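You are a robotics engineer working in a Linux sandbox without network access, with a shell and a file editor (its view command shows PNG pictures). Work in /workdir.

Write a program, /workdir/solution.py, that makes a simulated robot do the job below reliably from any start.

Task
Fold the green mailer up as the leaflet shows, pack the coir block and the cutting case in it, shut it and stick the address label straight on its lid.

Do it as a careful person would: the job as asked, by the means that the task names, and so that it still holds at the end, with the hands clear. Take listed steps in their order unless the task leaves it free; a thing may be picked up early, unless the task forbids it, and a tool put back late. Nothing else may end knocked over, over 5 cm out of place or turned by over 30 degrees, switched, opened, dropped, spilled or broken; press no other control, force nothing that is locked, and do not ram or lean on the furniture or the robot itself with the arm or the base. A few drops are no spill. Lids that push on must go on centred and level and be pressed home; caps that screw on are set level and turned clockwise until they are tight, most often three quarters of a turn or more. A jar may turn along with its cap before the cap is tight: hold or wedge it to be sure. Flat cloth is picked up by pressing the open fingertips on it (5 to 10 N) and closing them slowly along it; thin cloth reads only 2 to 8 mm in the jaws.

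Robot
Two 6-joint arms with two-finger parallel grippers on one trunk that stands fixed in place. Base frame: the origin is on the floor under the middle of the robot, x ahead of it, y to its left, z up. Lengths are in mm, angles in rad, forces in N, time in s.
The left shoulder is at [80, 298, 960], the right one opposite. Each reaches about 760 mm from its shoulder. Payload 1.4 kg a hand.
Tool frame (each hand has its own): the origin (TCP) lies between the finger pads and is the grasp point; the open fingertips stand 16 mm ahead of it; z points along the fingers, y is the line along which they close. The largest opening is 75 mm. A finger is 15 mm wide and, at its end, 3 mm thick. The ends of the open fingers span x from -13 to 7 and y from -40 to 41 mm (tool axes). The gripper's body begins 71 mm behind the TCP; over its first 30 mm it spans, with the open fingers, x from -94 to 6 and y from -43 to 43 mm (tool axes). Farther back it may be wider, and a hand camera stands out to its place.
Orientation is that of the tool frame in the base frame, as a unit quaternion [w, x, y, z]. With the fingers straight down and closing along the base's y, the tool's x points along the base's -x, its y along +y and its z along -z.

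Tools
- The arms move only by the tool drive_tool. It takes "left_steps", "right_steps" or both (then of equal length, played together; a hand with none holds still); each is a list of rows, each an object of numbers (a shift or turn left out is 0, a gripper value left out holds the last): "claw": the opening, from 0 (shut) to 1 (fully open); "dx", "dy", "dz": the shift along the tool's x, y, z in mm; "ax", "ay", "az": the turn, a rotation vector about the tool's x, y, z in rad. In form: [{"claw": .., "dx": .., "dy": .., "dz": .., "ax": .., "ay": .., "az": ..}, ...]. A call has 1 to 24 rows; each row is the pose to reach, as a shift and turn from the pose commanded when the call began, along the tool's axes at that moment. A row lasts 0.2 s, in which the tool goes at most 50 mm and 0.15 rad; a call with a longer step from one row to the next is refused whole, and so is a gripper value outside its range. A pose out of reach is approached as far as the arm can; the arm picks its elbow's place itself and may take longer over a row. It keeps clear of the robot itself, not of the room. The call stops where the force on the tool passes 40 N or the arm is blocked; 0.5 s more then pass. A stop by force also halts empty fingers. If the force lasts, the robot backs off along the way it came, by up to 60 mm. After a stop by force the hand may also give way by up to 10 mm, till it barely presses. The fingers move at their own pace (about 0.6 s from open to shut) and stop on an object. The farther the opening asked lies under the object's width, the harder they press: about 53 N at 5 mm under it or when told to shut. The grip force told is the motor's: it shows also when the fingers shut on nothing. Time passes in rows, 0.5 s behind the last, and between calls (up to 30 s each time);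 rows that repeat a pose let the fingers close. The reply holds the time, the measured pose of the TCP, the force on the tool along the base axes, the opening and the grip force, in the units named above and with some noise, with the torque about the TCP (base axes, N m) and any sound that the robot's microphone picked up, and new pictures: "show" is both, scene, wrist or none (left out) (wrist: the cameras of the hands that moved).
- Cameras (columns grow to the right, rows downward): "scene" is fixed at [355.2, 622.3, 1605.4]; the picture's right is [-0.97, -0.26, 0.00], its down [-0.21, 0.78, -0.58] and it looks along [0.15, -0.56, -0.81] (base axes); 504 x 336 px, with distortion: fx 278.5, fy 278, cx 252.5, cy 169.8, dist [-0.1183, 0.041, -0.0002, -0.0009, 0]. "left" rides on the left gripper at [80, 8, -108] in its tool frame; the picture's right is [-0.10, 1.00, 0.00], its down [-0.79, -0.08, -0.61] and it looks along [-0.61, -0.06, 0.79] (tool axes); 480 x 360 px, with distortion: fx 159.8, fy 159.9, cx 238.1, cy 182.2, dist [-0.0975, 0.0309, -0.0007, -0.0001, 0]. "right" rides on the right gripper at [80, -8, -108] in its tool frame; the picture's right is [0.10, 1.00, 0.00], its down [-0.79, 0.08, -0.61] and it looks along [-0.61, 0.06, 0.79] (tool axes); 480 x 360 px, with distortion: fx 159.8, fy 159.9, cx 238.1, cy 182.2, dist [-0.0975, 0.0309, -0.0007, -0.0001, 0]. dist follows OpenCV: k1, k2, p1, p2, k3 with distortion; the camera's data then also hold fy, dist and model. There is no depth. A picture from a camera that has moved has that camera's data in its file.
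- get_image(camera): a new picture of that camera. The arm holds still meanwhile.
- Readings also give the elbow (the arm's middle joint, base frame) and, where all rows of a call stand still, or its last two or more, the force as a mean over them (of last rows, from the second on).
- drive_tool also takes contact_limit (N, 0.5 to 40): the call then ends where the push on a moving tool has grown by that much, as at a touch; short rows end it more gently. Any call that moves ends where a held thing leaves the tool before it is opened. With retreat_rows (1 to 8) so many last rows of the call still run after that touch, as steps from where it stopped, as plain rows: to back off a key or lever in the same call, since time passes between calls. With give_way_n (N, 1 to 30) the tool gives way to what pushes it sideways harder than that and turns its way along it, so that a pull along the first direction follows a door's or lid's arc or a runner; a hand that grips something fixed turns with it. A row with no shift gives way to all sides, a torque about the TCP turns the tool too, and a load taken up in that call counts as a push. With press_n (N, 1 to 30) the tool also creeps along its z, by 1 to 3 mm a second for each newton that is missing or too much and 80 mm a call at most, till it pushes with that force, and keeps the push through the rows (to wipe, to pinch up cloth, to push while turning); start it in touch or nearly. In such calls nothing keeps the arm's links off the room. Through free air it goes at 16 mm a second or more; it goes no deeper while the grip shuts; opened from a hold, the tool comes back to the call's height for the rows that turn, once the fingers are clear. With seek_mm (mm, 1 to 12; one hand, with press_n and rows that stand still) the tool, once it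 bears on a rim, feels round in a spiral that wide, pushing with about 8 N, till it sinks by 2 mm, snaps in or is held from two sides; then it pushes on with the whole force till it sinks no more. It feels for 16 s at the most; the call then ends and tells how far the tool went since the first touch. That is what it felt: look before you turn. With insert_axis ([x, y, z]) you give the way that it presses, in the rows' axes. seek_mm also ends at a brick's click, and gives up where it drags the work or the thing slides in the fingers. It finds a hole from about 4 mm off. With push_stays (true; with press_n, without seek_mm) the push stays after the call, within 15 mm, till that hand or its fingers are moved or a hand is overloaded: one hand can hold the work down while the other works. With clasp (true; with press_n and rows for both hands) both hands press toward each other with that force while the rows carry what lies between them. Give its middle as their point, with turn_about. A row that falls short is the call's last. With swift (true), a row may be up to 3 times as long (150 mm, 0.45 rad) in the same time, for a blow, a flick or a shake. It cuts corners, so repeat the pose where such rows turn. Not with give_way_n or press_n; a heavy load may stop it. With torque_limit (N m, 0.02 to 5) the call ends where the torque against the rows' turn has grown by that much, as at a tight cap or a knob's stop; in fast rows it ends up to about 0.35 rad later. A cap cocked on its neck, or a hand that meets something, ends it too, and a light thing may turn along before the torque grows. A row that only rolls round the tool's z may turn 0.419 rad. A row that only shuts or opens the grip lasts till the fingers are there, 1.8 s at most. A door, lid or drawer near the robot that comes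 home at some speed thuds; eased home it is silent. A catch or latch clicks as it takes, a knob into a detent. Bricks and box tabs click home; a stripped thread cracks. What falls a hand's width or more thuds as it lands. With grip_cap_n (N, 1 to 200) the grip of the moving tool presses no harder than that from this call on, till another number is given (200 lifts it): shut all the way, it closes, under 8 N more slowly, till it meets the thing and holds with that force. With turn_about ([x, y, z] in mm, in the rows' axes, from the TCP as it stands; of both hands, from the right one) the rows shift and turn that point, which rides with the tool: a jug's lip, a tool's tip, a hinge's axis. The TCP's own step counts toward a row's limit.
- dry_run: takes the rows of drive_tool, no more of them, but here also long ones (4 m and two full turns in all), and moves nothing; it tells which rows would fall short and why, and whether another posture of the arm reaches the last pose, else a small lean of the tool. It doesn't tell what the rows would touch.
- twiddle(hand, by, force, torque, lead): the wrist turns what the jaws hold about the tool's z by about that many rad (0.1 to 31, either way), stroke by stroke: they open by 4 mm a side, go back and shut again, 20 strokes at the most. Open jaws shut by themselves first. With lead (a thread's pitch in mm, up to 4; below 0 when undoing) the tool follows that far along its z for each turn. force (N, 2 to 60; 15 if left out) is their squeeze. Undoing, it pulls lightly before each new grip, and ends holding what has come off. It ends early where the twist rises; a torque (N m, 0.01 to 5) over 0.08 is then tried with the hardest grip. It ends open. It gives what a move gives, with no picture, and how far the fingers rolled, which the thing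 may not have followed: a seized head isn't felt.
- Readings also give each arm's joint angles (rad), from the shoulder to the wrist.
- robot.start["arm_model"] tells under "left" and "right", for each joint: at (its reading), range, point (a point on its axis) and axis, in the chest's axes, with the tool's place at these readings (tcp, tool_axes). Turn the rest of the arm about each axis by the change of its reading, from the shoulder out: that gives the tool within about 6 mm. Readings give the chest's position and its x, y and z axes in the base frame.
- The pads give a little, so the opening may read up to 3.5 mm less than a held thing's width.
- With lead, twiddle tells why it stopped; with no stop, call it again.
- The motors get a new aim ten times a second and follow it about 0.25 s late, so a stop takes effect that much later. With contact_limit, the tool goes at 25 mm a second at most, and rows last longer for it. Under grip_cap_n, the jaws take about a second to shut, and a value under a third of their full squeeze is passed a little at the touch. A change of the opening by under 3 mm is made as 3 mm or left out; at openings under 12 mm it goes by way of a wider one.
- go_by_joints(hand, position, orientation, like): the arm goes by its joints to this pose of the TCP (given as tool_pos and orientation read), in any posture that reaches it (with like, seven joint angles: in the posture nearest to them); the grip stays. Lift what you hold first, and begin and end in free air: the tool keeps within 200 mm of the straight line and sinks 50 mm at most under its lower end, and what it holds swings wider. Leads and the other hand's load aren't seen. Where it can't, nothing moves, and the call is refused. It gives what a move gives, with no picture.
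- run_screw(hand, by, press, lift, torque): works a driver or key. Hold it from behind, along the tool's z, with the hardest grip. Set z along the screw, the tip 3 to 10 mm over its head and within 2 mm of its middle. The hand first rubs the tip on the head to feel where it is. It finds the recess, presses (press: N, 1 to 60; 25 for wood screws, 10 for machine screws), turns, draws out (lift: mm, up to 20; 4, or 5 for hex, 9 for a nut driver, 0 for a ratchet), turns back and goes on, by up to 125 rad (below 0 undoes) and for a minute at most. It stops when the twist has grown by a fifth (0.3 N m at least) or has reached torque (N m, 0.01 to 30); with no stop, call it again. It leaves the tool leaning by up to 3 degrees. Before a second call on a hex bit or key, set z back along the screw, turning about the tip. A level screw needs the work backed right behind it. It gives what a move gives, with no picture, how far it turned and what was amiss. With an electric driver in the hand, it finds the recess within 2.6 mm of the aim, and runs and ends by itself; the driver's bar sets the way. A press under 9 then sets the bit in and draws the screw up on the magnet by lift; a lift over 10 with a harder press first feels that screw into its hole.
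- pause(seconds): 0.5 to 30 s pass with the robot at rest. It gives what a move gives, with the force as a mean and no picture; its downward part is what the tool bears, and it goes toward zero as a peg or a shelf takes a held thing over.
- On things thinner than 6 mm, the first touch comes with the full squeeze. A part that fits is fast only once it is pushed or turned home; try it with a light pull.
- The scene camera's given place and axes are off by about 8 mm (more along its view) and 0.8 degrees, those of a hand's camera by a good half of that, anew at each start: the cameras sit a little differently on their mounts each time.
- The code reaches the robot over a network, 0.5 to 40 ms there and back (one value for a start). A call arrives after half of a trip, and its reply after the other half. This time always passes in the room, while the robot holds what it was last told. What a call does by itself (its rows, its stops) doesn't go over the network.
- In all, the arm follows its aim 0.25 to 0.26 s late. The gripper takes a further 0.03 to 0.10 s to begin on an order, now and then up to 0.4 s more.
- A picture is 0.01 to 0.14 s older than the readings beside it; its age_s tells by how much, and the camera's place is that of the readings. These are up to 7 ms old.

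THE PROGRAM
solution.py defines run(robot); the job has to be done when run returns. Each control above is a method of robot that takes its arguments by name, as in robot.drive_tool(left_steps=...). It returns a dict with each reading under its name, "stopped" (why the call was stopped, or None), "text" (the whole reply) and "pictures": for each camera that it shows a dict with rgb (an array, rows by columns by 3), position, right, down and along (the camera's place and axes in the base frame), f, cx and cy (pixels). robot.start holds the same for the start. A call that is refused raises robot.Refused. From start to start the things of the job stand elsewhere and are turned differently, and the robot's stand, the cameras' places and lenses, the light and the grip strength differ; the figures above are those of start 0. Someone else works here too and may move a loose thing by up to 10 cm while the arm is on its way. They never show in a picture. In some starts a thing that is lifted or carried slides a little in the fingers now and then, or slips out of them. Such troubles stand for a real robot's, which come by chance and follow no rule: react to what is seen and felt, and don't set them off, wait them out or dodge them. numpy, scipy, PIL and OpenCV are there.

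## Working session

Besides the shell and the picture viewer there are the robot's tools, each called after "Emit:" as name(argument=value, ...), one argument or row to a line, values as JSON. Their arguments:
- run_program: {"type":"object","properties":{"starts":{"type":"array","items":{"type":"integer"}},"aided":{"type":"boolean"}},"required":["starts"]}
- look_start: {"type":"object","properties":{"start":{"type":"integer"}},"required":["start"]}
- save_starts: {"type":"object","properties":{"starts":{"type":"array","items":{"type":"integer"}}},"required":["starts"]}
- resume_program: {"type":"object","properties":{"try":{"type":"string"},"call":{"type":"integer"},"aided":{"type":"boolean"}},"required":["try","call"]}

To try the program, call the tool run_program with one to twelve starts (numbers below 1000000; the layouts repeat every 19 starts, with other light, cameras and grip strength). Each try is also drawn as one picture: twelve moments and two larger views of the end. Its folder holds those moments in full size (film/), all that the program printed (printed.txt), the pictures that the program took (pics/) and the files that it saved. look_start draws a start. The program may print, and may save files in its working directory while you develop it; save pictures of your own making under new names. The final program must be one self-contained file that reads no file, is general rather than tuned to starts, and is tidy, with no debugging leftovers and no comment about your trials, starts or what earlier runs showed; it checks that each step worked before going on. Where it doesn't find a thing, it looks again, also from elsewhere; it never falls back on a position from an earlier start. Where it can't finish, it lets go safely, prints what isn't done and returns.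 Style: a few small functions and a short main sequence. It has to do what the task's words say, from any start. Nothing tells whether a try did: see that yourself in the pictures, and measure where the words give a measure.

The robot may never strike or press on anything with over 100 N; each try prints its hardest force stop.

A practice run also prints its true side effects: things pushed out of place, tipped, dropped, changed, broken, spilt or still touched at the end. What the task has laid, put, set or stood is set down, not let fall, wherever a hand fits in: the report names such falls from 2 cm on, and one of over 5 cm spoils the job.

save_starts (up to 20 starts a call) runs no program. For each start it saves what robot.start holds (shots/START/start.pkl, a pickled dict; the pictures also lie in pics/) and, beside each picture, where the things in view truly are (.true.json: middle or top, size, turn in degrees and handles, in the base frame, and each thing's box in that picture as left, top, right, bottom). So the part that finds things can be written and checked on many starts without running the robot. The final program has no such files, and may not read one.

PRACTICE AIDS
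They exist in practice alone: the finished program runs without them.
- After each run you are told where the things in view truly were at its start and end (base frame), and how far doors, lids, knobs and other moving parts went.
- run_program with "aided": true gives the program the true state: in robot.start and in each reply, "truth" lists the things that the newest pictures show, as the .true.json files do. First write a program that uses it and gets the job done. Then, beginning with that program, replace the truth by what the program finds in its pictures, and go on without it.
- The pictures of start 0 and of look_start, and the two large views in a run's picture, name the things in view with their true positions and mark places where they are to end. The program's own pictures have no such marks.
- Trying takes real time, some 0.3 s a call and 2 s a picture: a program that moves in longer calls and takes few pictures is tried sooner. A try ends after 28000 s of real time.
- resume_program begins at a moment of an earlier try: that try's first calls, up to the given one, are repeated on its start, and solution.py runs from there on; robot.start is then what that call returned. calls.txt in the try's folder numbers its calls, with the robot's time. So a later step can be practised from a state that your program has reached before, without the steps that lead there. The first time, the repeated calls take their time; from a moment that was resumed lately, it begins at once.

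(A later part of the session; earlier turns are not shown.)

```bash
cd /workdir; cat > tmp/t.py <<'E'
import json,pickle,numpy as np
# blank geometry in the mailer's own frame (u: toward lid, v: left)
acc={}
for i in range(19):
    T={}
    for c in ['scene','left','right']:
        for t in json.load(open(f'shots/{i}/pics/000_{c}.true.json'))['things']: T[t['name']]=t
    m=T['green mailer']; 
    ax=[t['axis'] for n,t in T.items() if 'left outer' in n or 'left back ear' in n][0]
    a=np.radians(m['yaw']+90)
    u=np.array([np.cos(a),np.sin(a),0]); 
    if u@np.array(ax)<0: u=-u
    v=np.cross([0,0,1],u); R=np.array([u,v,[0,0,1]])
    print(i, round(np.degrees(np.arctan2(u[1],u[0]))), m['centre'], T.get('label feeder'))
    for n,t in T.items():
        if 'pivot' in t:
            acc.setdefault(n,[]).append(np.r_[R@(np.array(t['centre'])-m['centre']),R@(np.array(t['pivot'])-m['centre']),R@np.array(t['axis']),t['shut_open'], R@(np.array(t['handles'][0])-m['centre']) if 'handles' in t else [0,0,0]])
np.set_printoptions(precision=1,suppress=True,linewidth=200)
for n in sorted(acc): print(f'{n:35s}',len(acc[n]),np.mean(acc[n],0), np.std(acc[n],0).max().round(1))
E
python3 tmp/t.py
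python3 -c "
import cv2,numpy as np
im=cv2.imread('/workdir/shots/15/pics/000_scene.png')
cv2.imwrite('tmp/a.png',cv2.resize(im[0:180,30:260],None,fx=5,fy=5,interpolation=cv2.INTER_CUBIC))
im=cv2.imread('/workdir/shots/10/pics/000_scene.png')
cv2.imwrite('tmp/b.png',cv2.resize(im[70:300,150:504],None,fx=4,fy=4,interpolation=cv2.INTER_CUBIC))
"
```

```text
0 8 [463.0, 121.0, 736.0] None
1 -17 [459.0, 185.0, 736.0] None
2 54 [387.0, 83.0, 736.0] None
3 4 [493.0, 11.0, 736.0] {'name': 'label feeder', 'centre': [535.0, -320.0, 772.0], 'size': [120.0, 118.0, 75.0], 'yaw': -73.0, 'tilt': 0, 'foot_top_z': [735.0, 810.0], 'box': [104, 166, 173, 220]}Traceback (most recent call last):
  File "/workdir/tmp/t.py", line 9, in <module>
    ax=[t['axis'] for n,t in T.items() if 'left outer' in n or 'left back ear' in n][0]
       ~~~~~~~~~~~~~~~~~~~~~~~~~~~~~~~~~~~~~~~~~~~~~~~~~~~~~~~~~~~~~~~~~~~~~~~~~~~~~^^^
IndexError: list index out of range
```

View /workdir/tmp/a.png

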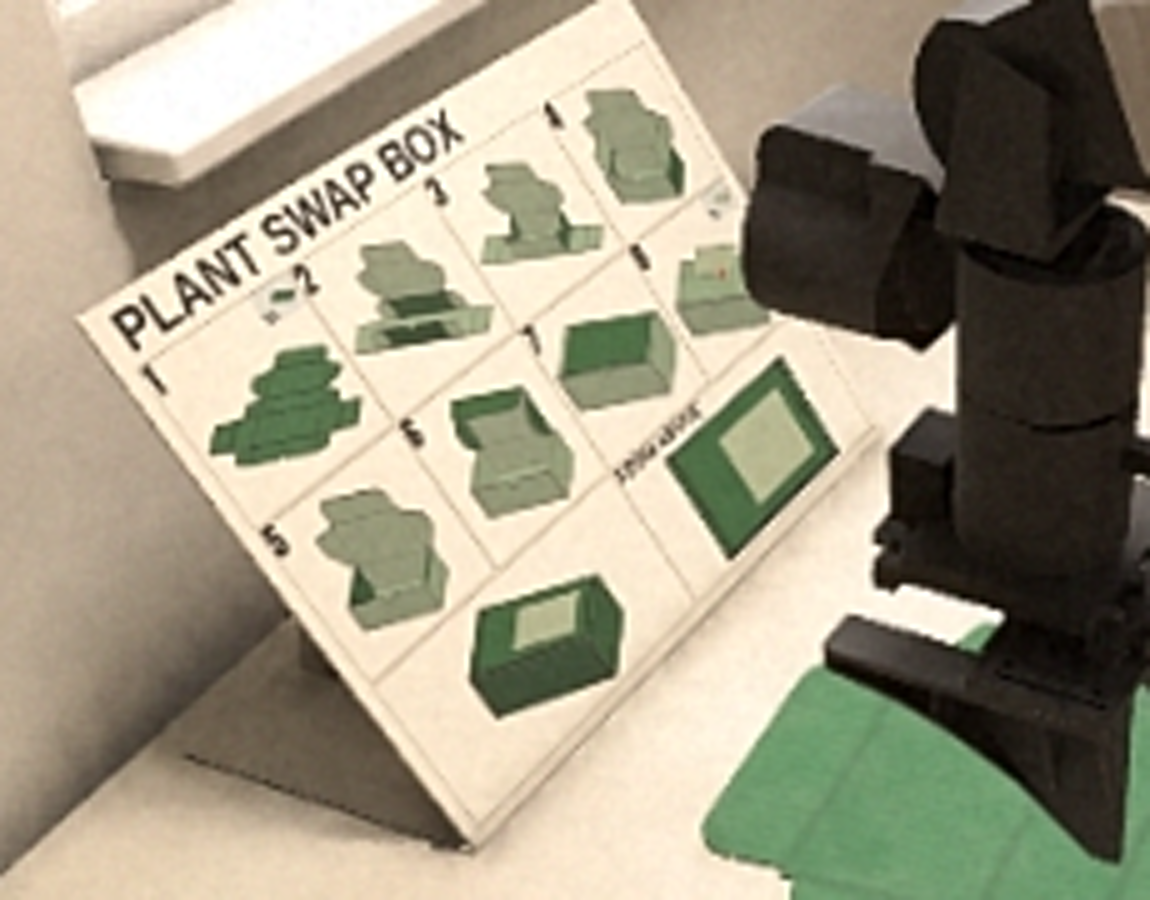

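View /workdir/tmp/b.png

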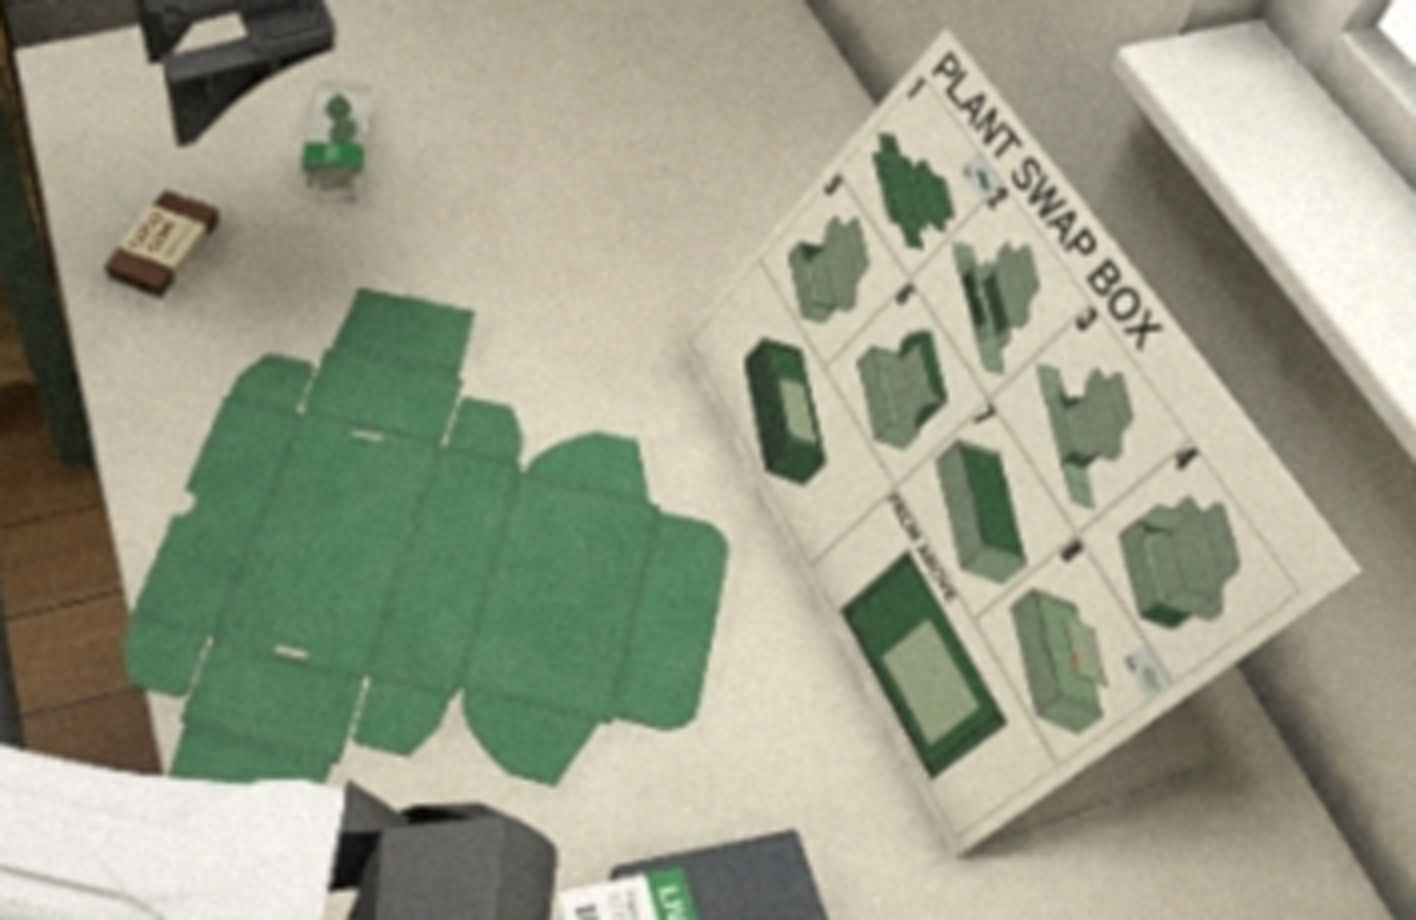

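```bash
cd /workdir; sed -i "s/ax=\[t\['axis'\].*/ax=[np.array(t['axis'])*(1 if 'left' in n else -1) for n,t in T.items() if 'axis' in t and ('left' in n or 'right' in n)][0]/" tmp/t.py; python3 tmp/t.py
```

```text
0 8 [463.0, 121.0, 736.0] None
1 -17 [459.0, 185.0, 736.0] None
2 54 [387.0, 83.0, 736.0] None
3 4 [493.0, 11.0, 736.0] {'name': 'label feeder', 'centre': [535.0, -320.0, 772.0], 'size': [120.0, 118.0, 75.0], 'yaw': -73.0, 'tilt': 0, 'foot_top_z': [735.0, 810.0], 'box': [104, 166, 173, 220]}
4 -71 [491.0, 171.0, 736.0] {'name': 'label feeder', 'centre': [426.0, -257.0, 772.0], 'size': [120.0, 118.0, 75.0], 'yaw': -98.0, 'tilt': 0, 'foot_top_z': [735.0, 810.0], 'box': [84, 136, 159, 203]}
5 6 [384.0, 103.0, 736.0] {'name': 'label feeder', 'centre': [397.0, -287.0, 772.0], 'size': [120.0, 118.0, 75.0], 'yaw': -76.0, 'tilt': 0, 'foot_top_z': [735.0, 810.0], 'box': [102, 133, 180, 193]}
6 15 [459.0, 78.0, 736.0] {'name': 'label feeder', 'centre': [470.0, -277.0, 772.0], 'size': [120.0, 118.0, 75.0], 'yaw': -103.0, 'tilt': 0, 'foot_top_z': [735.0, 810.0], 'box': [109, 170, 173, 224]}
7 10 [480.0, 72.0, 736.0] {'name': 'label feeder', 'centre': [519.0, -302.0, 772.0], 'size': [120.0, 118.0, 75.0], 'yaw': -74.0, 'tilt': 0, 'foot_top_z': [735.0, 810.0], 'box': [111, 176, 166, 216]}
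8 9 [422.0, 158.0, 736.0] None
9 59 [451.0, -16.0, 736.0] {'name': 'label feeder', 'centre': [376.0, -323.0, 772.0], 'size': [120.0, 118.0, 75.0], 'yaw': -102.0, 'tilt': 0, 'foot_top_z': [735.0, 810.0], 'box': [76, 107, 154, 178]}
10 -32 [379.0, 11.0, 736.0] {'name': 'label feeder', 'centre': [511.0, -344.0, 772.0], 'size': [120.0, 118.0, 75.0], 'yaw': -95.0, 'tilt': 0, 'foot_top_z': [735.0, 810.0], 'box': [240, 176, 285, 228]}
11 -4 [405.0, 69.0, 736.0] None
12 -170 [511.0, 2.0, 736.0] None
13 151 [500.0, 85.0, 736.0] None
14 -55 [436.0, -30.0, 736.0] None
15 4 [359.0, 78.0, 736.0] {'name': 'label feeder', 'centre': [387.0, -318.0, 772.0], 'size': [120.0, 118.0, 75.0], 'yaw': -108.0, 'tilt': 0, 'foot_top_z': [735.0, 810.0], 'box': [262, 74, 371, 173]}
16 -31 [471.0, 53.0, 736.0] None
17 15 [429.0, -65.0, 736.0] {'name': 'label feeder', 'centre': [456.0, -427.0, 772.0], 'size': [120.0, 118.0, 75.0], 'yaw': -103.0, 'tilt': 0, 'foot_top_z': [735.0, 810.0], 'box': [222, 156, 277, 208]}
18 -2 [359.0, 109.0, 736.0] None
green mailer back wall              14 [81.1  0.2  0.  51.5  0.1  0.   0.  -1.   0.  90.   0.   0.   0.   0. ] 0.5
green mailer front wall             17 [-80.7  -0.1   0.  -51.4  -0.1   0.   -0.    1.    0.   90.    0.    0.    0.    0. ] 0.4
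green mailer left back ear          10 [ 79.5 115.1   0.   81.9  92.5   0.    1.    0.    0.   90.    0.   75.7 132.1   0. ] 0.8
green mailer left front ear         18 [-79.7 114.9   0.  -81.8  92.2   0.    1.    0.    0.   90.    0.  -76.  131.6   0. ] 0.9
green mailer left inner wall        15 [ -0.1 190.3   0.   -0.1 161.5   0.    1.    0.    0.   90.    0.   -0.3 211.7   0. ] 1.2
green mailer left lid wing          7 [160.2 106.8   0.  158.5  85.2   0.    1.    0.    0.   90.    0.  170.5 127.5   0. ] 0.7
green mailer left outer wall        17 [ -0.1 125.4   0.   -0.1  95.7   0.    1.    0.    0.   90.    0.    0.    0.    0. ] 0.7
green mailer left wall top          17 [ -0.1 158.4   0.   -0.3 154.8   0.    1.    0.    0.   90.    0.    0.    0.    0. ] 0.9
green mailer lid                    6 [160.6   0.8   0.  110.8   0.4   0.    0.   -1.    0.   90.    0.    0.    0.    0. ] 0.5
green mailer right back ear         14 [  79.7 -114.8    0.    81.7  -92.3    0.    -1.    -0.     0.    90.     0.    75.9 -132.     0. ] 0.6
green mailer right front ear        16 [ -79.6 -115.     0.   -81.7  -92.4    0.    -1.    -0.     0.    90.     0.   -75.7 -132.     0. ] 0.7
green mailer right inner wall       13 [   0.2 -190.5    0.    -0.1 -161.8    0.    -1.    -0.     0.    90.     0.     0.  -211.8    0. ] 1.0
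green mailer right lid wing         6 [ 161.  -105.5    0.   159.   -84.2    0.    -1.    -0.     0.    90.     0.   171.  -126.     0. ] 1.0
green mailer right outer wall       14 [   0.1 -125.5    0.     0.   -96.     0.    -1.    -0.     0.    90.     0.     0.     0.     0. ] 0.7
green mailer right wall top         12 [  -0.1 -158.5    0.     0.  -154.8    0.    -1.     0.     0.    90.     0.     0.     0.     0. ] 0.8
green mailer tuck flap              4 [236.4   1.4   0.  210.2   1.3   0.    0.   -1.    0.   90.    0.  254.4   1.7   0. ] 0.8
```

```bash
cd /workdir
cat > lib.py <<'E'
import numpy as np
from scipy.spatial.transform import Rotation as Rot
def Rq(q): return Rot.from_quat([q[1],q[2],q[3],q[0]]).as_matrix()
def qR(R):
    q=Rot.from_matrix(R).as_quat(); return [float(q[3]),float(q[0]),float(q[1]),float(q[2])]
def rv(v): return Rot.from_rotvec(v).as_matrix()
def Rx(a): return rv([np.radians(a),0,0])
def Ry(a): return rv([0,np.radians(a),0])
def Rz(a): return rv([0,0,np.radians(a)])
DOWN=np.diag([-1.,1,-1])
E
cat > solution.py <<'E'
import os, sys, time
import numpy as np
print(os.getcwd(), os.listdir('.'), sys.path)
sys.path.insert(0,'/workdir')
from lib import *
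def run(robot):
    print([a for a in dir(robot) if not a.startswith('_')])
    st=robot.start
    print(st.keys())
    cmd={h:(np.array(st[h+'_tool_pos']),Rq(st[h+'_orientation'])) for h in('left','right')}
    def go(h,p,R,claw=None,show=None,**kw):
        p=np.array(p,float)
        p0,R0=cmd[h]
        d=R0.T@(p-p0); w=Rot.from_matrix(R0.T@R).as_rotvec()
        n=int(max(np.linalg.norm(d)/35,np.linalg.norm(w)/0.12))+1
        rows=[dict(zip(('dx','dy','dz','ax','ay','az'),map(float,np.r_[d,w]*(i+1)/n))) for i in range(n)]
        if claw is not None: rows[0]['claw']=claw
        if show: kw['show']=show
        t=time.time()
        r=robot.drive_tool(**{h+'_steps':rows},**kw)
        cmd[h]=(p,R)
        print('GO',h,p,n,'real',round(time.time()-t,2)); print(r['text']); 
        print('err',np.array(r[h+'_tool_pos'])-p, np.degrees(Rot.from_matrix(Rq(r[h+'_orientation'])@R.T).as_rotvec()).round(2))
        return r
    r=go('right',[400,-250,1000],DOWN)
    # leaflet view: camera axis toward leaflet
    r=go('left',[600,200,1000],Ry(-25)@Rz(90)@DOWN,show='both')
    print(r.keys())
    r=go('left',[650,150,950],Ry(-45)@Rz(0)@DOWN,show='both')
    r=go('left',[650,150,950],Ry(-45)@Rz(100)@DOWN,show='both')
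    r=go('left',[690,230,930],Ry(-45)@Rz(100)@DOWN,show='both')
    r=go('left',[690,100,930],Ry(-45)@Rz(100)@DOWN,show='both')
    r=go('left',[450,150,850],DOWN,show='both')
    r=go('left',[450,150,850],DOWN,claw=0,show='both')
    r=go('left',[450,150,770],DOWN)
    r=go('left',[450,150,730],DOWN,contact_limit=5,show='both')
    r=robot.pause(seconds=1); print(r['text'])
    r=robot.dry_run(left_steps=[dict(dx=-300,dz=-50)]); print(r)
E
```

```text
(no output)
```

Emit:
run_program(
  starts=[0],
  aided=true,
)

```text
start 0: the program ran to its end; ended at 24 s after 12 calls; force stops 0; side effects: swap box is still touched; picture: runs/003_start0/film.png
truly, at the start (base frame, mm): green mailer middle [463.0, 121.0, 736.0], turned -82.0 degrees; coir block middle [461.0, 426.0, 743.0], turned -86.0 degrees; green mailer inside top [467.0, 121.0, 738.0], turned -82.0 degrees; cutting case middle [566.0, 416.0, 743.0], turned 76.0 degrees; address label middle [530.0, -239.0, 810.0], turned -115.0 degrees; green mailer right front ear middle [399.0, -3.0, 736.0], turned to -0.0 degrees (shut 90.0, open 0.0); green mailer front wall middle [383.0, 110.0, 736.0], turned to 0.0 degrees (shut 90.0, open 0.0); green mailer right outer wall middle [480.0, -3.0, 736.0], turned to -0.0 degrees (shut 90.0, open 0.0); green mailer left front ear middle [369.0, 224.0, 736.0], turned to -0.0 degrees (shut 90.0, open 0.0); green mailer right wall top middle [484.0, -36.0, 736.0], turned to -0.0 degrees (shut 90.0, open 0.0); green mailer right inner wall middle [488.0, -68.0, 736.0], turned to -0.0 degrees (shut 90.0, open 0.0); green mailer left wall top middle [442.0, 278.0, 736.0], turned to -0.0 degrees (shut 90.0, open 0.0); green mailer left inner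 wall middle [438.0, 310.0, 736.0], turned to -0.0 degrees (shut 90.0, open 0.0); green mailer left outer wall middle [446.0, 245.0, 736.0], turned to -0.0 degrees (shut 90.0, open 0.0); green mailer right back ear middle [557.0, 18.0, 736.0], turned to 0.0 degrees (shut 90.0, open 0.0); green mailer left back ear middle [527.0, 245.0, 736.0], turned to 0.0 degrees (shut 90.0, open 0.0)
truly, at the end (base frame, mm): green mailer middle [463.0, 121.0, 736.0], turned -82.0 degrees; coir block middle [461.0, 426.0, 743.0], turned -86.0 degrees; green mailer inside top [467.0, 121.0, 738.0], turned -82.0 degrees; cutting case middle [566.0, 416.0, 743.0], turned 76.0 degrees; address label middle [530.0, -239.0, 810.0], turned -115.0 degrees; green mailer front wall middle [383.0, 110.0, 737.0], turned to 0.0 degrees (shut 90.0, open 0.0); green mailer back wall middle [544.0, 132.0, 736.0], turned to -0.0 degrees (shut 90.0, open 0.0); green mailer left outer wall middle [446.0, 245.0, 736.0], turned to -0.0 degrees (shut 90.0, open 0.0); green mailer left front ear middle [369.0, 224.0, 736.0], turned to -0.0 degrees (shut 90.0, open 0.0); green mailer left back ear middle [527.0, 245.0, 736.0], turned to 0.0 degrees (shut 90.0, open 0.0); green mailer left wall top middle [442.0, 278.0, 736.0], turned to -0.0 degrees (shut 90.0, open 0.0); green mailer left inner wall middle [438.0, 310.0, 736.0], turned to -0.0 degrees (shut 90.0, open 0.0); green mailer right outer wall middle [480.0, -3.0, 736.0], turned to -0.0 degrees (shut 90.0, open 0.0); green mailer right front ear middle [399.0, -3.0, 736.0], turned to -0.0 degrees (shut 90.0, open 0.0); green mailer lid middle [622.0, 142.0, 736.0], turned to 0.0 degrees (shut 90.0, open 0.0); green mailer right back ear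 middle [557.0, 18.0, 736.0], turned to -0.0 degrees (shut 90.0, open 0.0)
truly, parts that move: green mailer right front ear turns from 90 (shut) to 0 (open) degrees: -0 at the start, -0 to -0 on the way, -0 at the end; green mailer front wall turns from 90 (shut) to 0 (open) degrees: 0 at the start, 0 to 0 on the way, 0 at the end; green mailer right outer wall turns from 90 (shut) to 0 (open) degrees: -0 at the start, -0 to -0 on the way, -0 at the end; green mailer left front ear turns from 90 (shut) to 0 (open) degrees: -0 at the start, -0 to -0 on the way, -0 at the end; green mailer right wall top turns from 90 (shut) to 0 (open) degrees: -0 at the start, -0 to -0 on the way, -0 at the end; green mailer right inner wall turns from 90 (shut) to 0 (open) degrees: -0 at the start, -0 to -0 on the way, -0 at the end; green mailer left wall top turns from 90 (shut) to 0 (open) degrees: -0 at the start, -0 to -0 on the way, -0 at the end; green mailer left inner wall turns from 90 (shut) to 0 (open) degrees: -0 at the start, -0 to -0 on the way, -0 at the end
], 'size': [120.0, 48.0, 17.0], 'yaw': 76.0, 'tilt': 0, 'foot_top_z': [735.0, 752.0]}, {'name': 'address label', 'centre': [530.0, -239.0, 810.0], 'size': [100.0, 70.0, 0.0], 'yaw': -115.0, 'tilt': 0, 'foot_top_z': [810.0, 811.0]}, {'name': 'green mailer front wall', 'centre': [383.0, 110.0, 737.0], 'moves': 'turns', 'axis': [-0.13, 0.99, 0.0], 'pivot': [412.0, 114.0, 736.0], 'now': 0.0, 'shut_open': [90.0, 0.0]}, {'name': 'green mailer back wall', 'centre': [544.0, 132.0, 736.0], 'moves': 'turns', 'axis': [0.13, -0.99, 0.0], 'pivot': [514.0, 128.0, 736.0], 'now': -0.0, 'shut_open': [90.0, 0.0]}, {'name': 'green mailer left outer wall', 'centre': [446.0, 245.0, 736.0], 'moves': 'turns', 'axis': [0.99, 0.13, 0.0],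 'pivot': [450.0, 216.0, 736.0], 'now': -0.0, 'shut_open': [90.0, 0.0]}, {'name': 'green mailer left front ear', 'centre': [369.0, 224.0, 736.0], 'handles': [[371.0, 242.0, 736.0]], 'moves': 'turns', 'axis': [0.99, 0.13, 0.0], 'pivot': [370.0, 202.0, 737.0], 'now': -0.0, 'shut_open': [90.0, 0.0]}, {'name': 'green mailer left back ear', 'centre': [527.0, 245.0, 736.0], 'handles': [[521.0, 262.0, 736.0]], 'moves': 'turns', 'axis': [0.99, 0.13, 0.0], 'pivot': [532.0, 223.0, 736.0], 'now': 0.0, 'shut_open': [90.0, 0.0]}, {'name': 'green mailer left wall top', 'centre': [442.0, 278.0, 736.0], 'moves': 'turns', 'axis': [0.99, 0.13, 0.0], 'pivot': [443.0, 274.0, 736.0], 'now': -0.0, 'shut_open': [90.0, 0.0]}, {'name': 'green mailer left inner wall', 'centre': [438.0, 310.0, 736.0], 'handles': [[435.0, 331.0, 736.0]], 'moves': 'turns', 'axis': [0.99, 0.13, 0.0], 'pivot': [442.0, 281.0, 736.0], 'now': -0.0, 'shut_open': [90.0, 0.0]}, {'name': 'green mailer right outer wall', 'centre': [480.0, -3.0, 736.0], 'moves': 'turns', 'axis': [-0.99, -0.13, 0.0], 'pivot': [476.0, 26.0, 736.0], 'now': -0.0, 'shut_open': [90.0, 0.0]}, {'name': 'green mailer right front ear', 'centre': [399.0, -3.0, 737.0], 'handles': [[405.0, -20.0, 736.0]], 'moves': 'turns', 'axis': [-0.99, -0.13, 0.0], 'pivot': [394.0, 19.0, 737.0], 'now': -0.0, 'shut_open': [90.0, 0.0]}, {'name': 'green mailer lid', 'centre': [622.0, 142.0, 736.0], 'moves': 'turns', 'axis': [0.13, -0.99, 0.0], 'pivot': [573.0, 136.0, 736.0], 'now': 0.0, 'shut_open': [90.0, 0.0]}, {'name': 'green mailer right back ear', 'centre': [557.0, 18.0, 736.0], 'handles': [[556.0, 0.0, 736.0]], 'moves': 'turns', 'axis': [-0.99, -0.13, 0.0], 'pivot': [556.0, 40.0, 736.0], 'now': -0.0, 'shut_open': [90.0, 0.0]}], 'pictures': {}}
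```

```bash
cd /workdir; ls -R runs/003_start0 | head -70; cat runs/003_start0/calls.txt | cut -c1-200; cut -c1-330 runs/003_start0/printed.txt | grep -v "^right_\|^chest\|elbow" | head -150
```

```text
runs/003_start0:
calls.txt
film
film.png
pics
printed.txt
solution.py

runs/003_start0/film:
00_0s.png
01_6s.png
02_9s.png
03_9s.png
04_12s.png
05_14s.png
06_15s.png
07_19s.png
08_20s.png
09_20s.png
10_23s.png
11_24s.png

runs/003_start0/pics:
000_left.json
000_left.png
000_right.json
000_right.png
000_scene.json
000_scene.png
002_left.json
002_left.png
002_scene.json
002_scene.png
003_left.json
003_left.png
003_scene.json
003_scene.png
004_left.json
004_left.png
004_scene.json
004_scene.png
005_left.json
005_left.png
005_scene.json
005_scene.png
006_left.json
006_left.png
006_scene.json
006_scene.png
007_left.json
007_left.png
007_scene.json
007_scene.png
008_left.json
008_left.png
008_scene.json
008_scene.png
010_left.json
010_left.png
010_scene.json
010_scene.png
1 2.2 s drive_tool
2 5.6 s drive_tool
3 8.9 s drive_tool
4 12.5 s drive_tool
5 13.6 s drive_tool
6 14.9 s drive_tool
7 18.7 s drive_tool
8 19.8 s drive_tool
9 21.0 s drive_tool
10 22.9 s drive_tool
11 24.4 s pause
12 24.5 s dry_run
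['Refused', 'start']
GO right [ 400. -250. 1000.] 8 real 1.0
time_s: 2.2
left_tool_pos: [292.7, 268.7, 1018.4]
left_orientation: [0.004, 0.001, 1.0, 0.007]
left_contact_force: [-0.6, 0.7, -0.1]
left_wrist_torque: [0.02, 0.0, 0.0]
left_width: 74.9
left_grasp_force: 0.0
left_joint angles: [0.122, 0.028, 0.0, 1.644, 1.464, 1.585, 0.12]
right joints allow a turn about the tool's z of: [1.92, -2.269]
err [-0.7 -1.8 -1.2] [-0.46 -0.46 -0.11]
GO left [ 600.  200. 1000.] 14 real 2.08
time_s: 5.6
left_tool_pos: [601.6, 201.1, 1005.5]
left_orientation: [0.154, -0.688, 0.691, -0.161]
left_contact_force: [-1.7, 1.4, -0.5]
left_wrist_torque: [-0.08, -0.03, -0.13]
left_width: 74.9
left_grasp_force: 0.1
left_joint angles: [0.112, 0.735, 0.0, 0.813, 1.145, 1.607, 1.669]
left joints allow a turn about the tool's z of: [0.349, -0.349]
err [1.6 1.1 5.5] [-0.5  -0.73 -0.36]
GO left [650. 150. 950.] 14 real 1.99
time_s: 8.9
left_tool_pos: [649.9, 153.2, 954.7]
left_orientation: [0.385, -0.007, 0.923, -0.002]
left_contact_force: [4.9, -0.8, 2.2]
left_wrist_torque: [0.02, 0.08, 0.04]
left_width: 74.9
left_grasp_force: 0.0
left_joint angles: [0.284, 0.867, 0.0, 0.843, 0.663, 1.775, 0.218]
left joints allow a turn about the tool's z of: [2.269, -1.745]
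err [-0.1  3.2  4.7] [-0.52 -0.28  0.65]
GO left [650. 150. 950.] 15 real 2.15
time_s: 12.5
left_tool_pos: [650.0, 151.0, 940.4]
left_orientation: [-0.245, 0.707, -0.599, 0.284]
left_contact_force: [10.1, -2.2, -0.3]
left_wrist_torque: [0.06, 0.08, -0.07]
left_width: 74.9
left_grasp_force: 0.0
left_joint angles: [0.223, 0.674, 0.0, 1.368, 0.344, 1.731, 1.894]
left joints allow a turn about the tool's z of: [4.014, 0.0]
err [ 0.   1.  -9.6] [ 0.74  0.93 -0.24]
GO left [690. 230. 930.] 3 real 1.09
time_s: 13.6
left_tool_pos: [689.7, 231.3, 934.5]
left_orientation: [-0.25, 0.708, -0.59, 0.296]
left_contact_force: [-3.2, -0.6, 0.0]
left_wrist_torque: [-0.01, -0.04, 0.11]
left_width: 74.9
left_grasp_force: 0.0
left_joint angles: [0.052, 0.78, 0.0, 1.232, 0.332, 1.613, 1.785]
left joints allow a turn about the tool's z of: [3.84, -0.175]
err [-0.3  1.3  4.5] [-0.01 -0.6   0.39]
GO left [690. 100. 930.] 4 real 1.23
time_s: 14.9
left_tool_pos: [692.9, 100.4, 937.4]
left_orientation: [-0.247, 0.704, -0.595, 0.3]
left_contact_force: [-10.8, 3.3, -1.2]
left_wrist_torque: [-0.02, -0.07, -0.08]
left_width: 74.9
left_grasp_force: 0.0
left_joint angles: [0.295, 0.911, 0.0, 0.984, 0.468, 1.772, 1.951]
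left joints allow a turn about the tool's z of: [0.873, 0.0]
err [2.9 0.4 7.4] [-0.24 -0.72 -0.51]
GO left [450. 150. 850.] 16 real 2.3
time_s: 18.7
left_tool_pos: [454.0, 149.3, 852.9]
left_orientation: [0.004, -0.005, 1.0, -0.007]
left_contact_force: [6.7, -1.7, 0.7]
left_wrist_torque: [-0.08, 0.08, -0.02]
left_width: 74.9
left_grasp_force: 0.1
left_joint angles: [0.326, 0.815, 0.0, 1.185, 1.127, 1.56, 0.337]
left joints allow a turn about the tool's z of: [2.443, -1.745]
err [ 4.  -0.7  2.9] [-0.8  -0.46  0.57]
GO left [450. 150. 850.] 1 real 1.06
time_s: 19.8
left_tool_pos: [452.4, 150.1, 851.5]
left_orientation: [0.001, -0.005, 1.0, -0.006]
left_contact_force: [1.1, 0.1, 0.1]
left_mean force: [1.99, -0.02, 0.58]
left_wrist_torque: [-0.01, -0.01, 0.07]
left_width: 0.0
left_grasp_force: 41.2
left_joint angles: [0.326, 0.817, 0.0, 1.19, 1.129, 1.559, 0.337]
left joints allow a turn about the tool's z of: [2.443, -1.745]
err [2.4 0.1 1.5] [-0.69 -0.11  0.57]
GO left [450. 150. 770.] 3 real 0.56
time_s: 21.0
left_tool_pos: [454.1, 149.2, 777.7]
left_orientation: [0.005, -0.005, 1.0, -0.007]
left_contact_force: [0.6, 0.1, 2.8]
left_wrist_torque: [-0.03, 0.14, 0.06]
left_width: 0.0
left_grasp_force: 41.0
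left_joint angles: [0.328, 0.915, 0.0, 1.316, 0.895, 1.56, 0.339]
left joints allow a turn about the tool's z of: [2.443, -1.745]
err [ 4.1 -0.8  7.7] [-0.8  -0.57  0.57]
GO left [450. 150. 730.] 2 real 1.89
time_s: 22.9
left_tool_pos: [453.5, 148.3, 754.4]
left_orientation: [0.004, -0.005, 1.0, -0.008]
left_contact_force: [-0.1, -0.1, 0.8]
left_wrist_torque: [0.01, 0.07, -0.02]
left_width: 0.0
left_grasp_force: 40.6
left_joint angles: [0.328, 0.958, 0.0, 1.335, 0.836, 1.559, 0.339]
left joints allow a turn about the tool's z of: [2.443, -1.745]
stopped in row 2 (left hand): the force on the tool changed by as much as was asked; the commanded pose now lies on the row's line, as far along as the tool got
err [ 3.5 -1.7 24.4] [-0.92 -0.46  0.57]
time_s: 24.4
left_tool_pos: [453.6, 148.4, 754.4]
left_orientation: [0.005, -0.005, 1.0, -0.008]
left_contact_force: [0.6, 0.1, 0.0]
left_mean force: [0.05, 0.07, 0.5]
left_wrist_torque: [-0.03, -0.02, 0.0]
left_width: 0.0
left_grasp_force: 40.6
left_joint angles: [0.328, 0.958, 0.0, 1.333, 0.834, 1.56, 0.339]
{'stopped': None, 'text': "left hand would fall short: row 1 (row 1: the arm can't take that pose from this posture; short by 224.0 mm and 0.0 rad; no clear posture reaches the last pose from here)", 'left hand would fall short': "row 1 (row 1: the arm can't take that pose from this posture; short by 224.0 mm and 0.0 rad; no cle
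```

View /workdir/runs/003_start0/film.png

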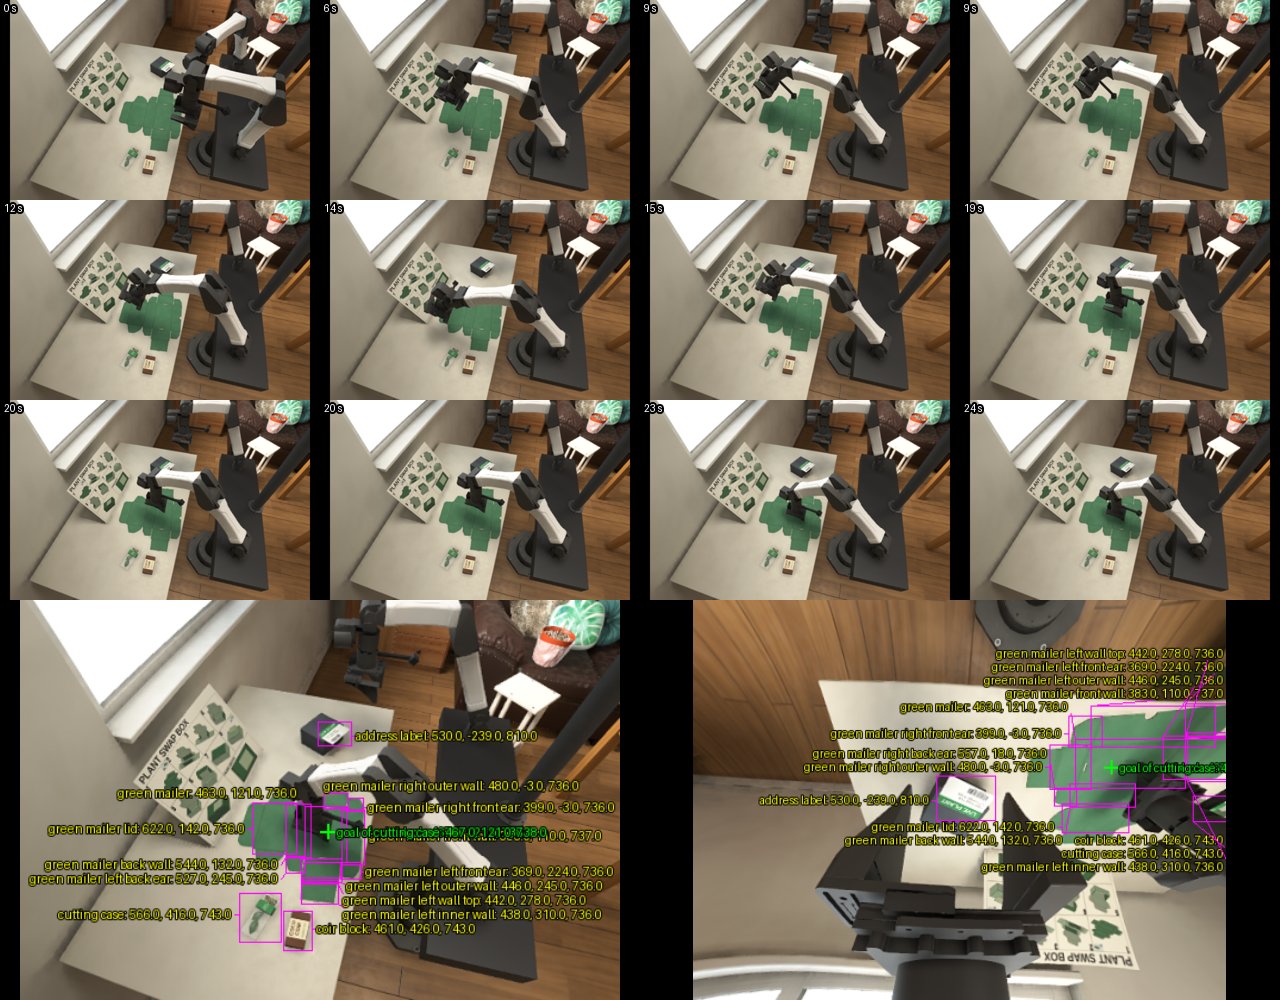

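```bash
cd /workdir; python3 -c "
import cv2,numpy as np
ims=[cv2.imread(f'runs/003_start0/pics/{i:03d}_left.png') for i in (2,3,4,5,6,7,8,10)]
ims.append(ims[0]*0)
cv2.imwrite('tmp/c.png',np.vstack([np.hstack(ims[i*3:i*3+3]) for i in range(3)]))
"
```

```text
(no output)
```

View /workdir/tmp/c.png

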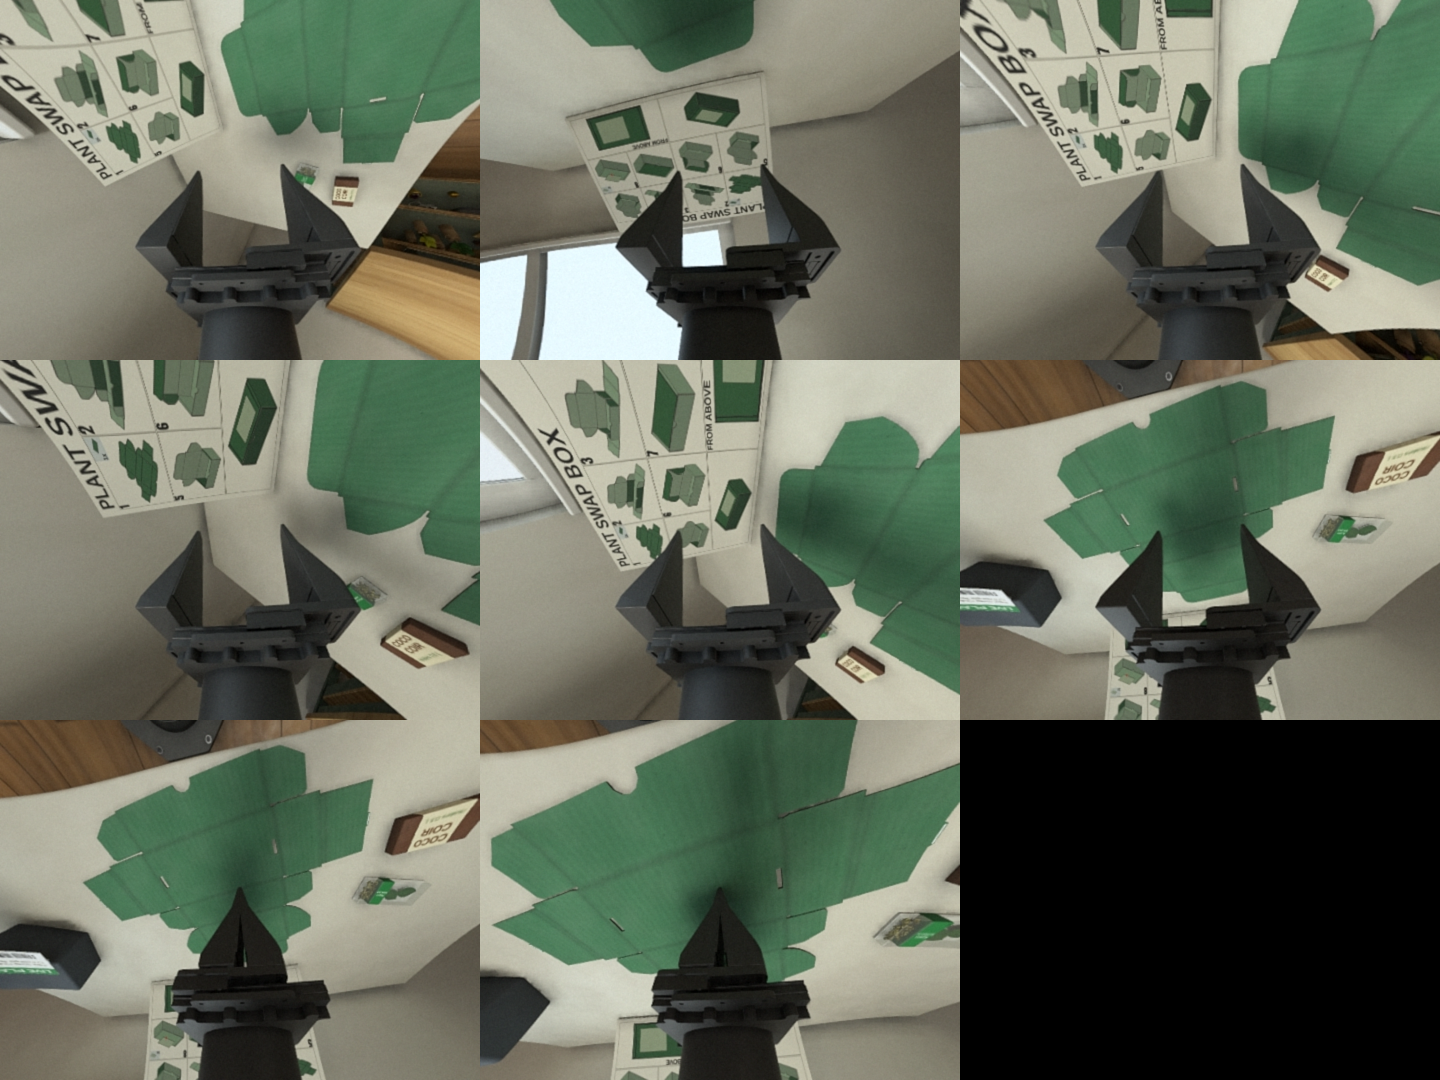

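```bash
cd /workdir; python3 -c "
import cv2,numpy as np
a=cv2.imread('runs/003_start0/pics/005_left.png')[0:170,50:300]
b=cv2.imread('runs/003_start0/pics/006_left.png')[0:220,50:300]
a=cv2.rotate(a,cv2.ROTATE_90_CLOCKWISE);b=cv2.rotate(b,cv2.ROTATE_90_CLOCKWISE)
cv2.imwrite('tmp/c.png',cv2.resize(np.hstack([a,b]),None,fx=3.5,fy=3.5,interpolation=cv2.INTER_CUBIC))
"
```

```text
(no output)
```

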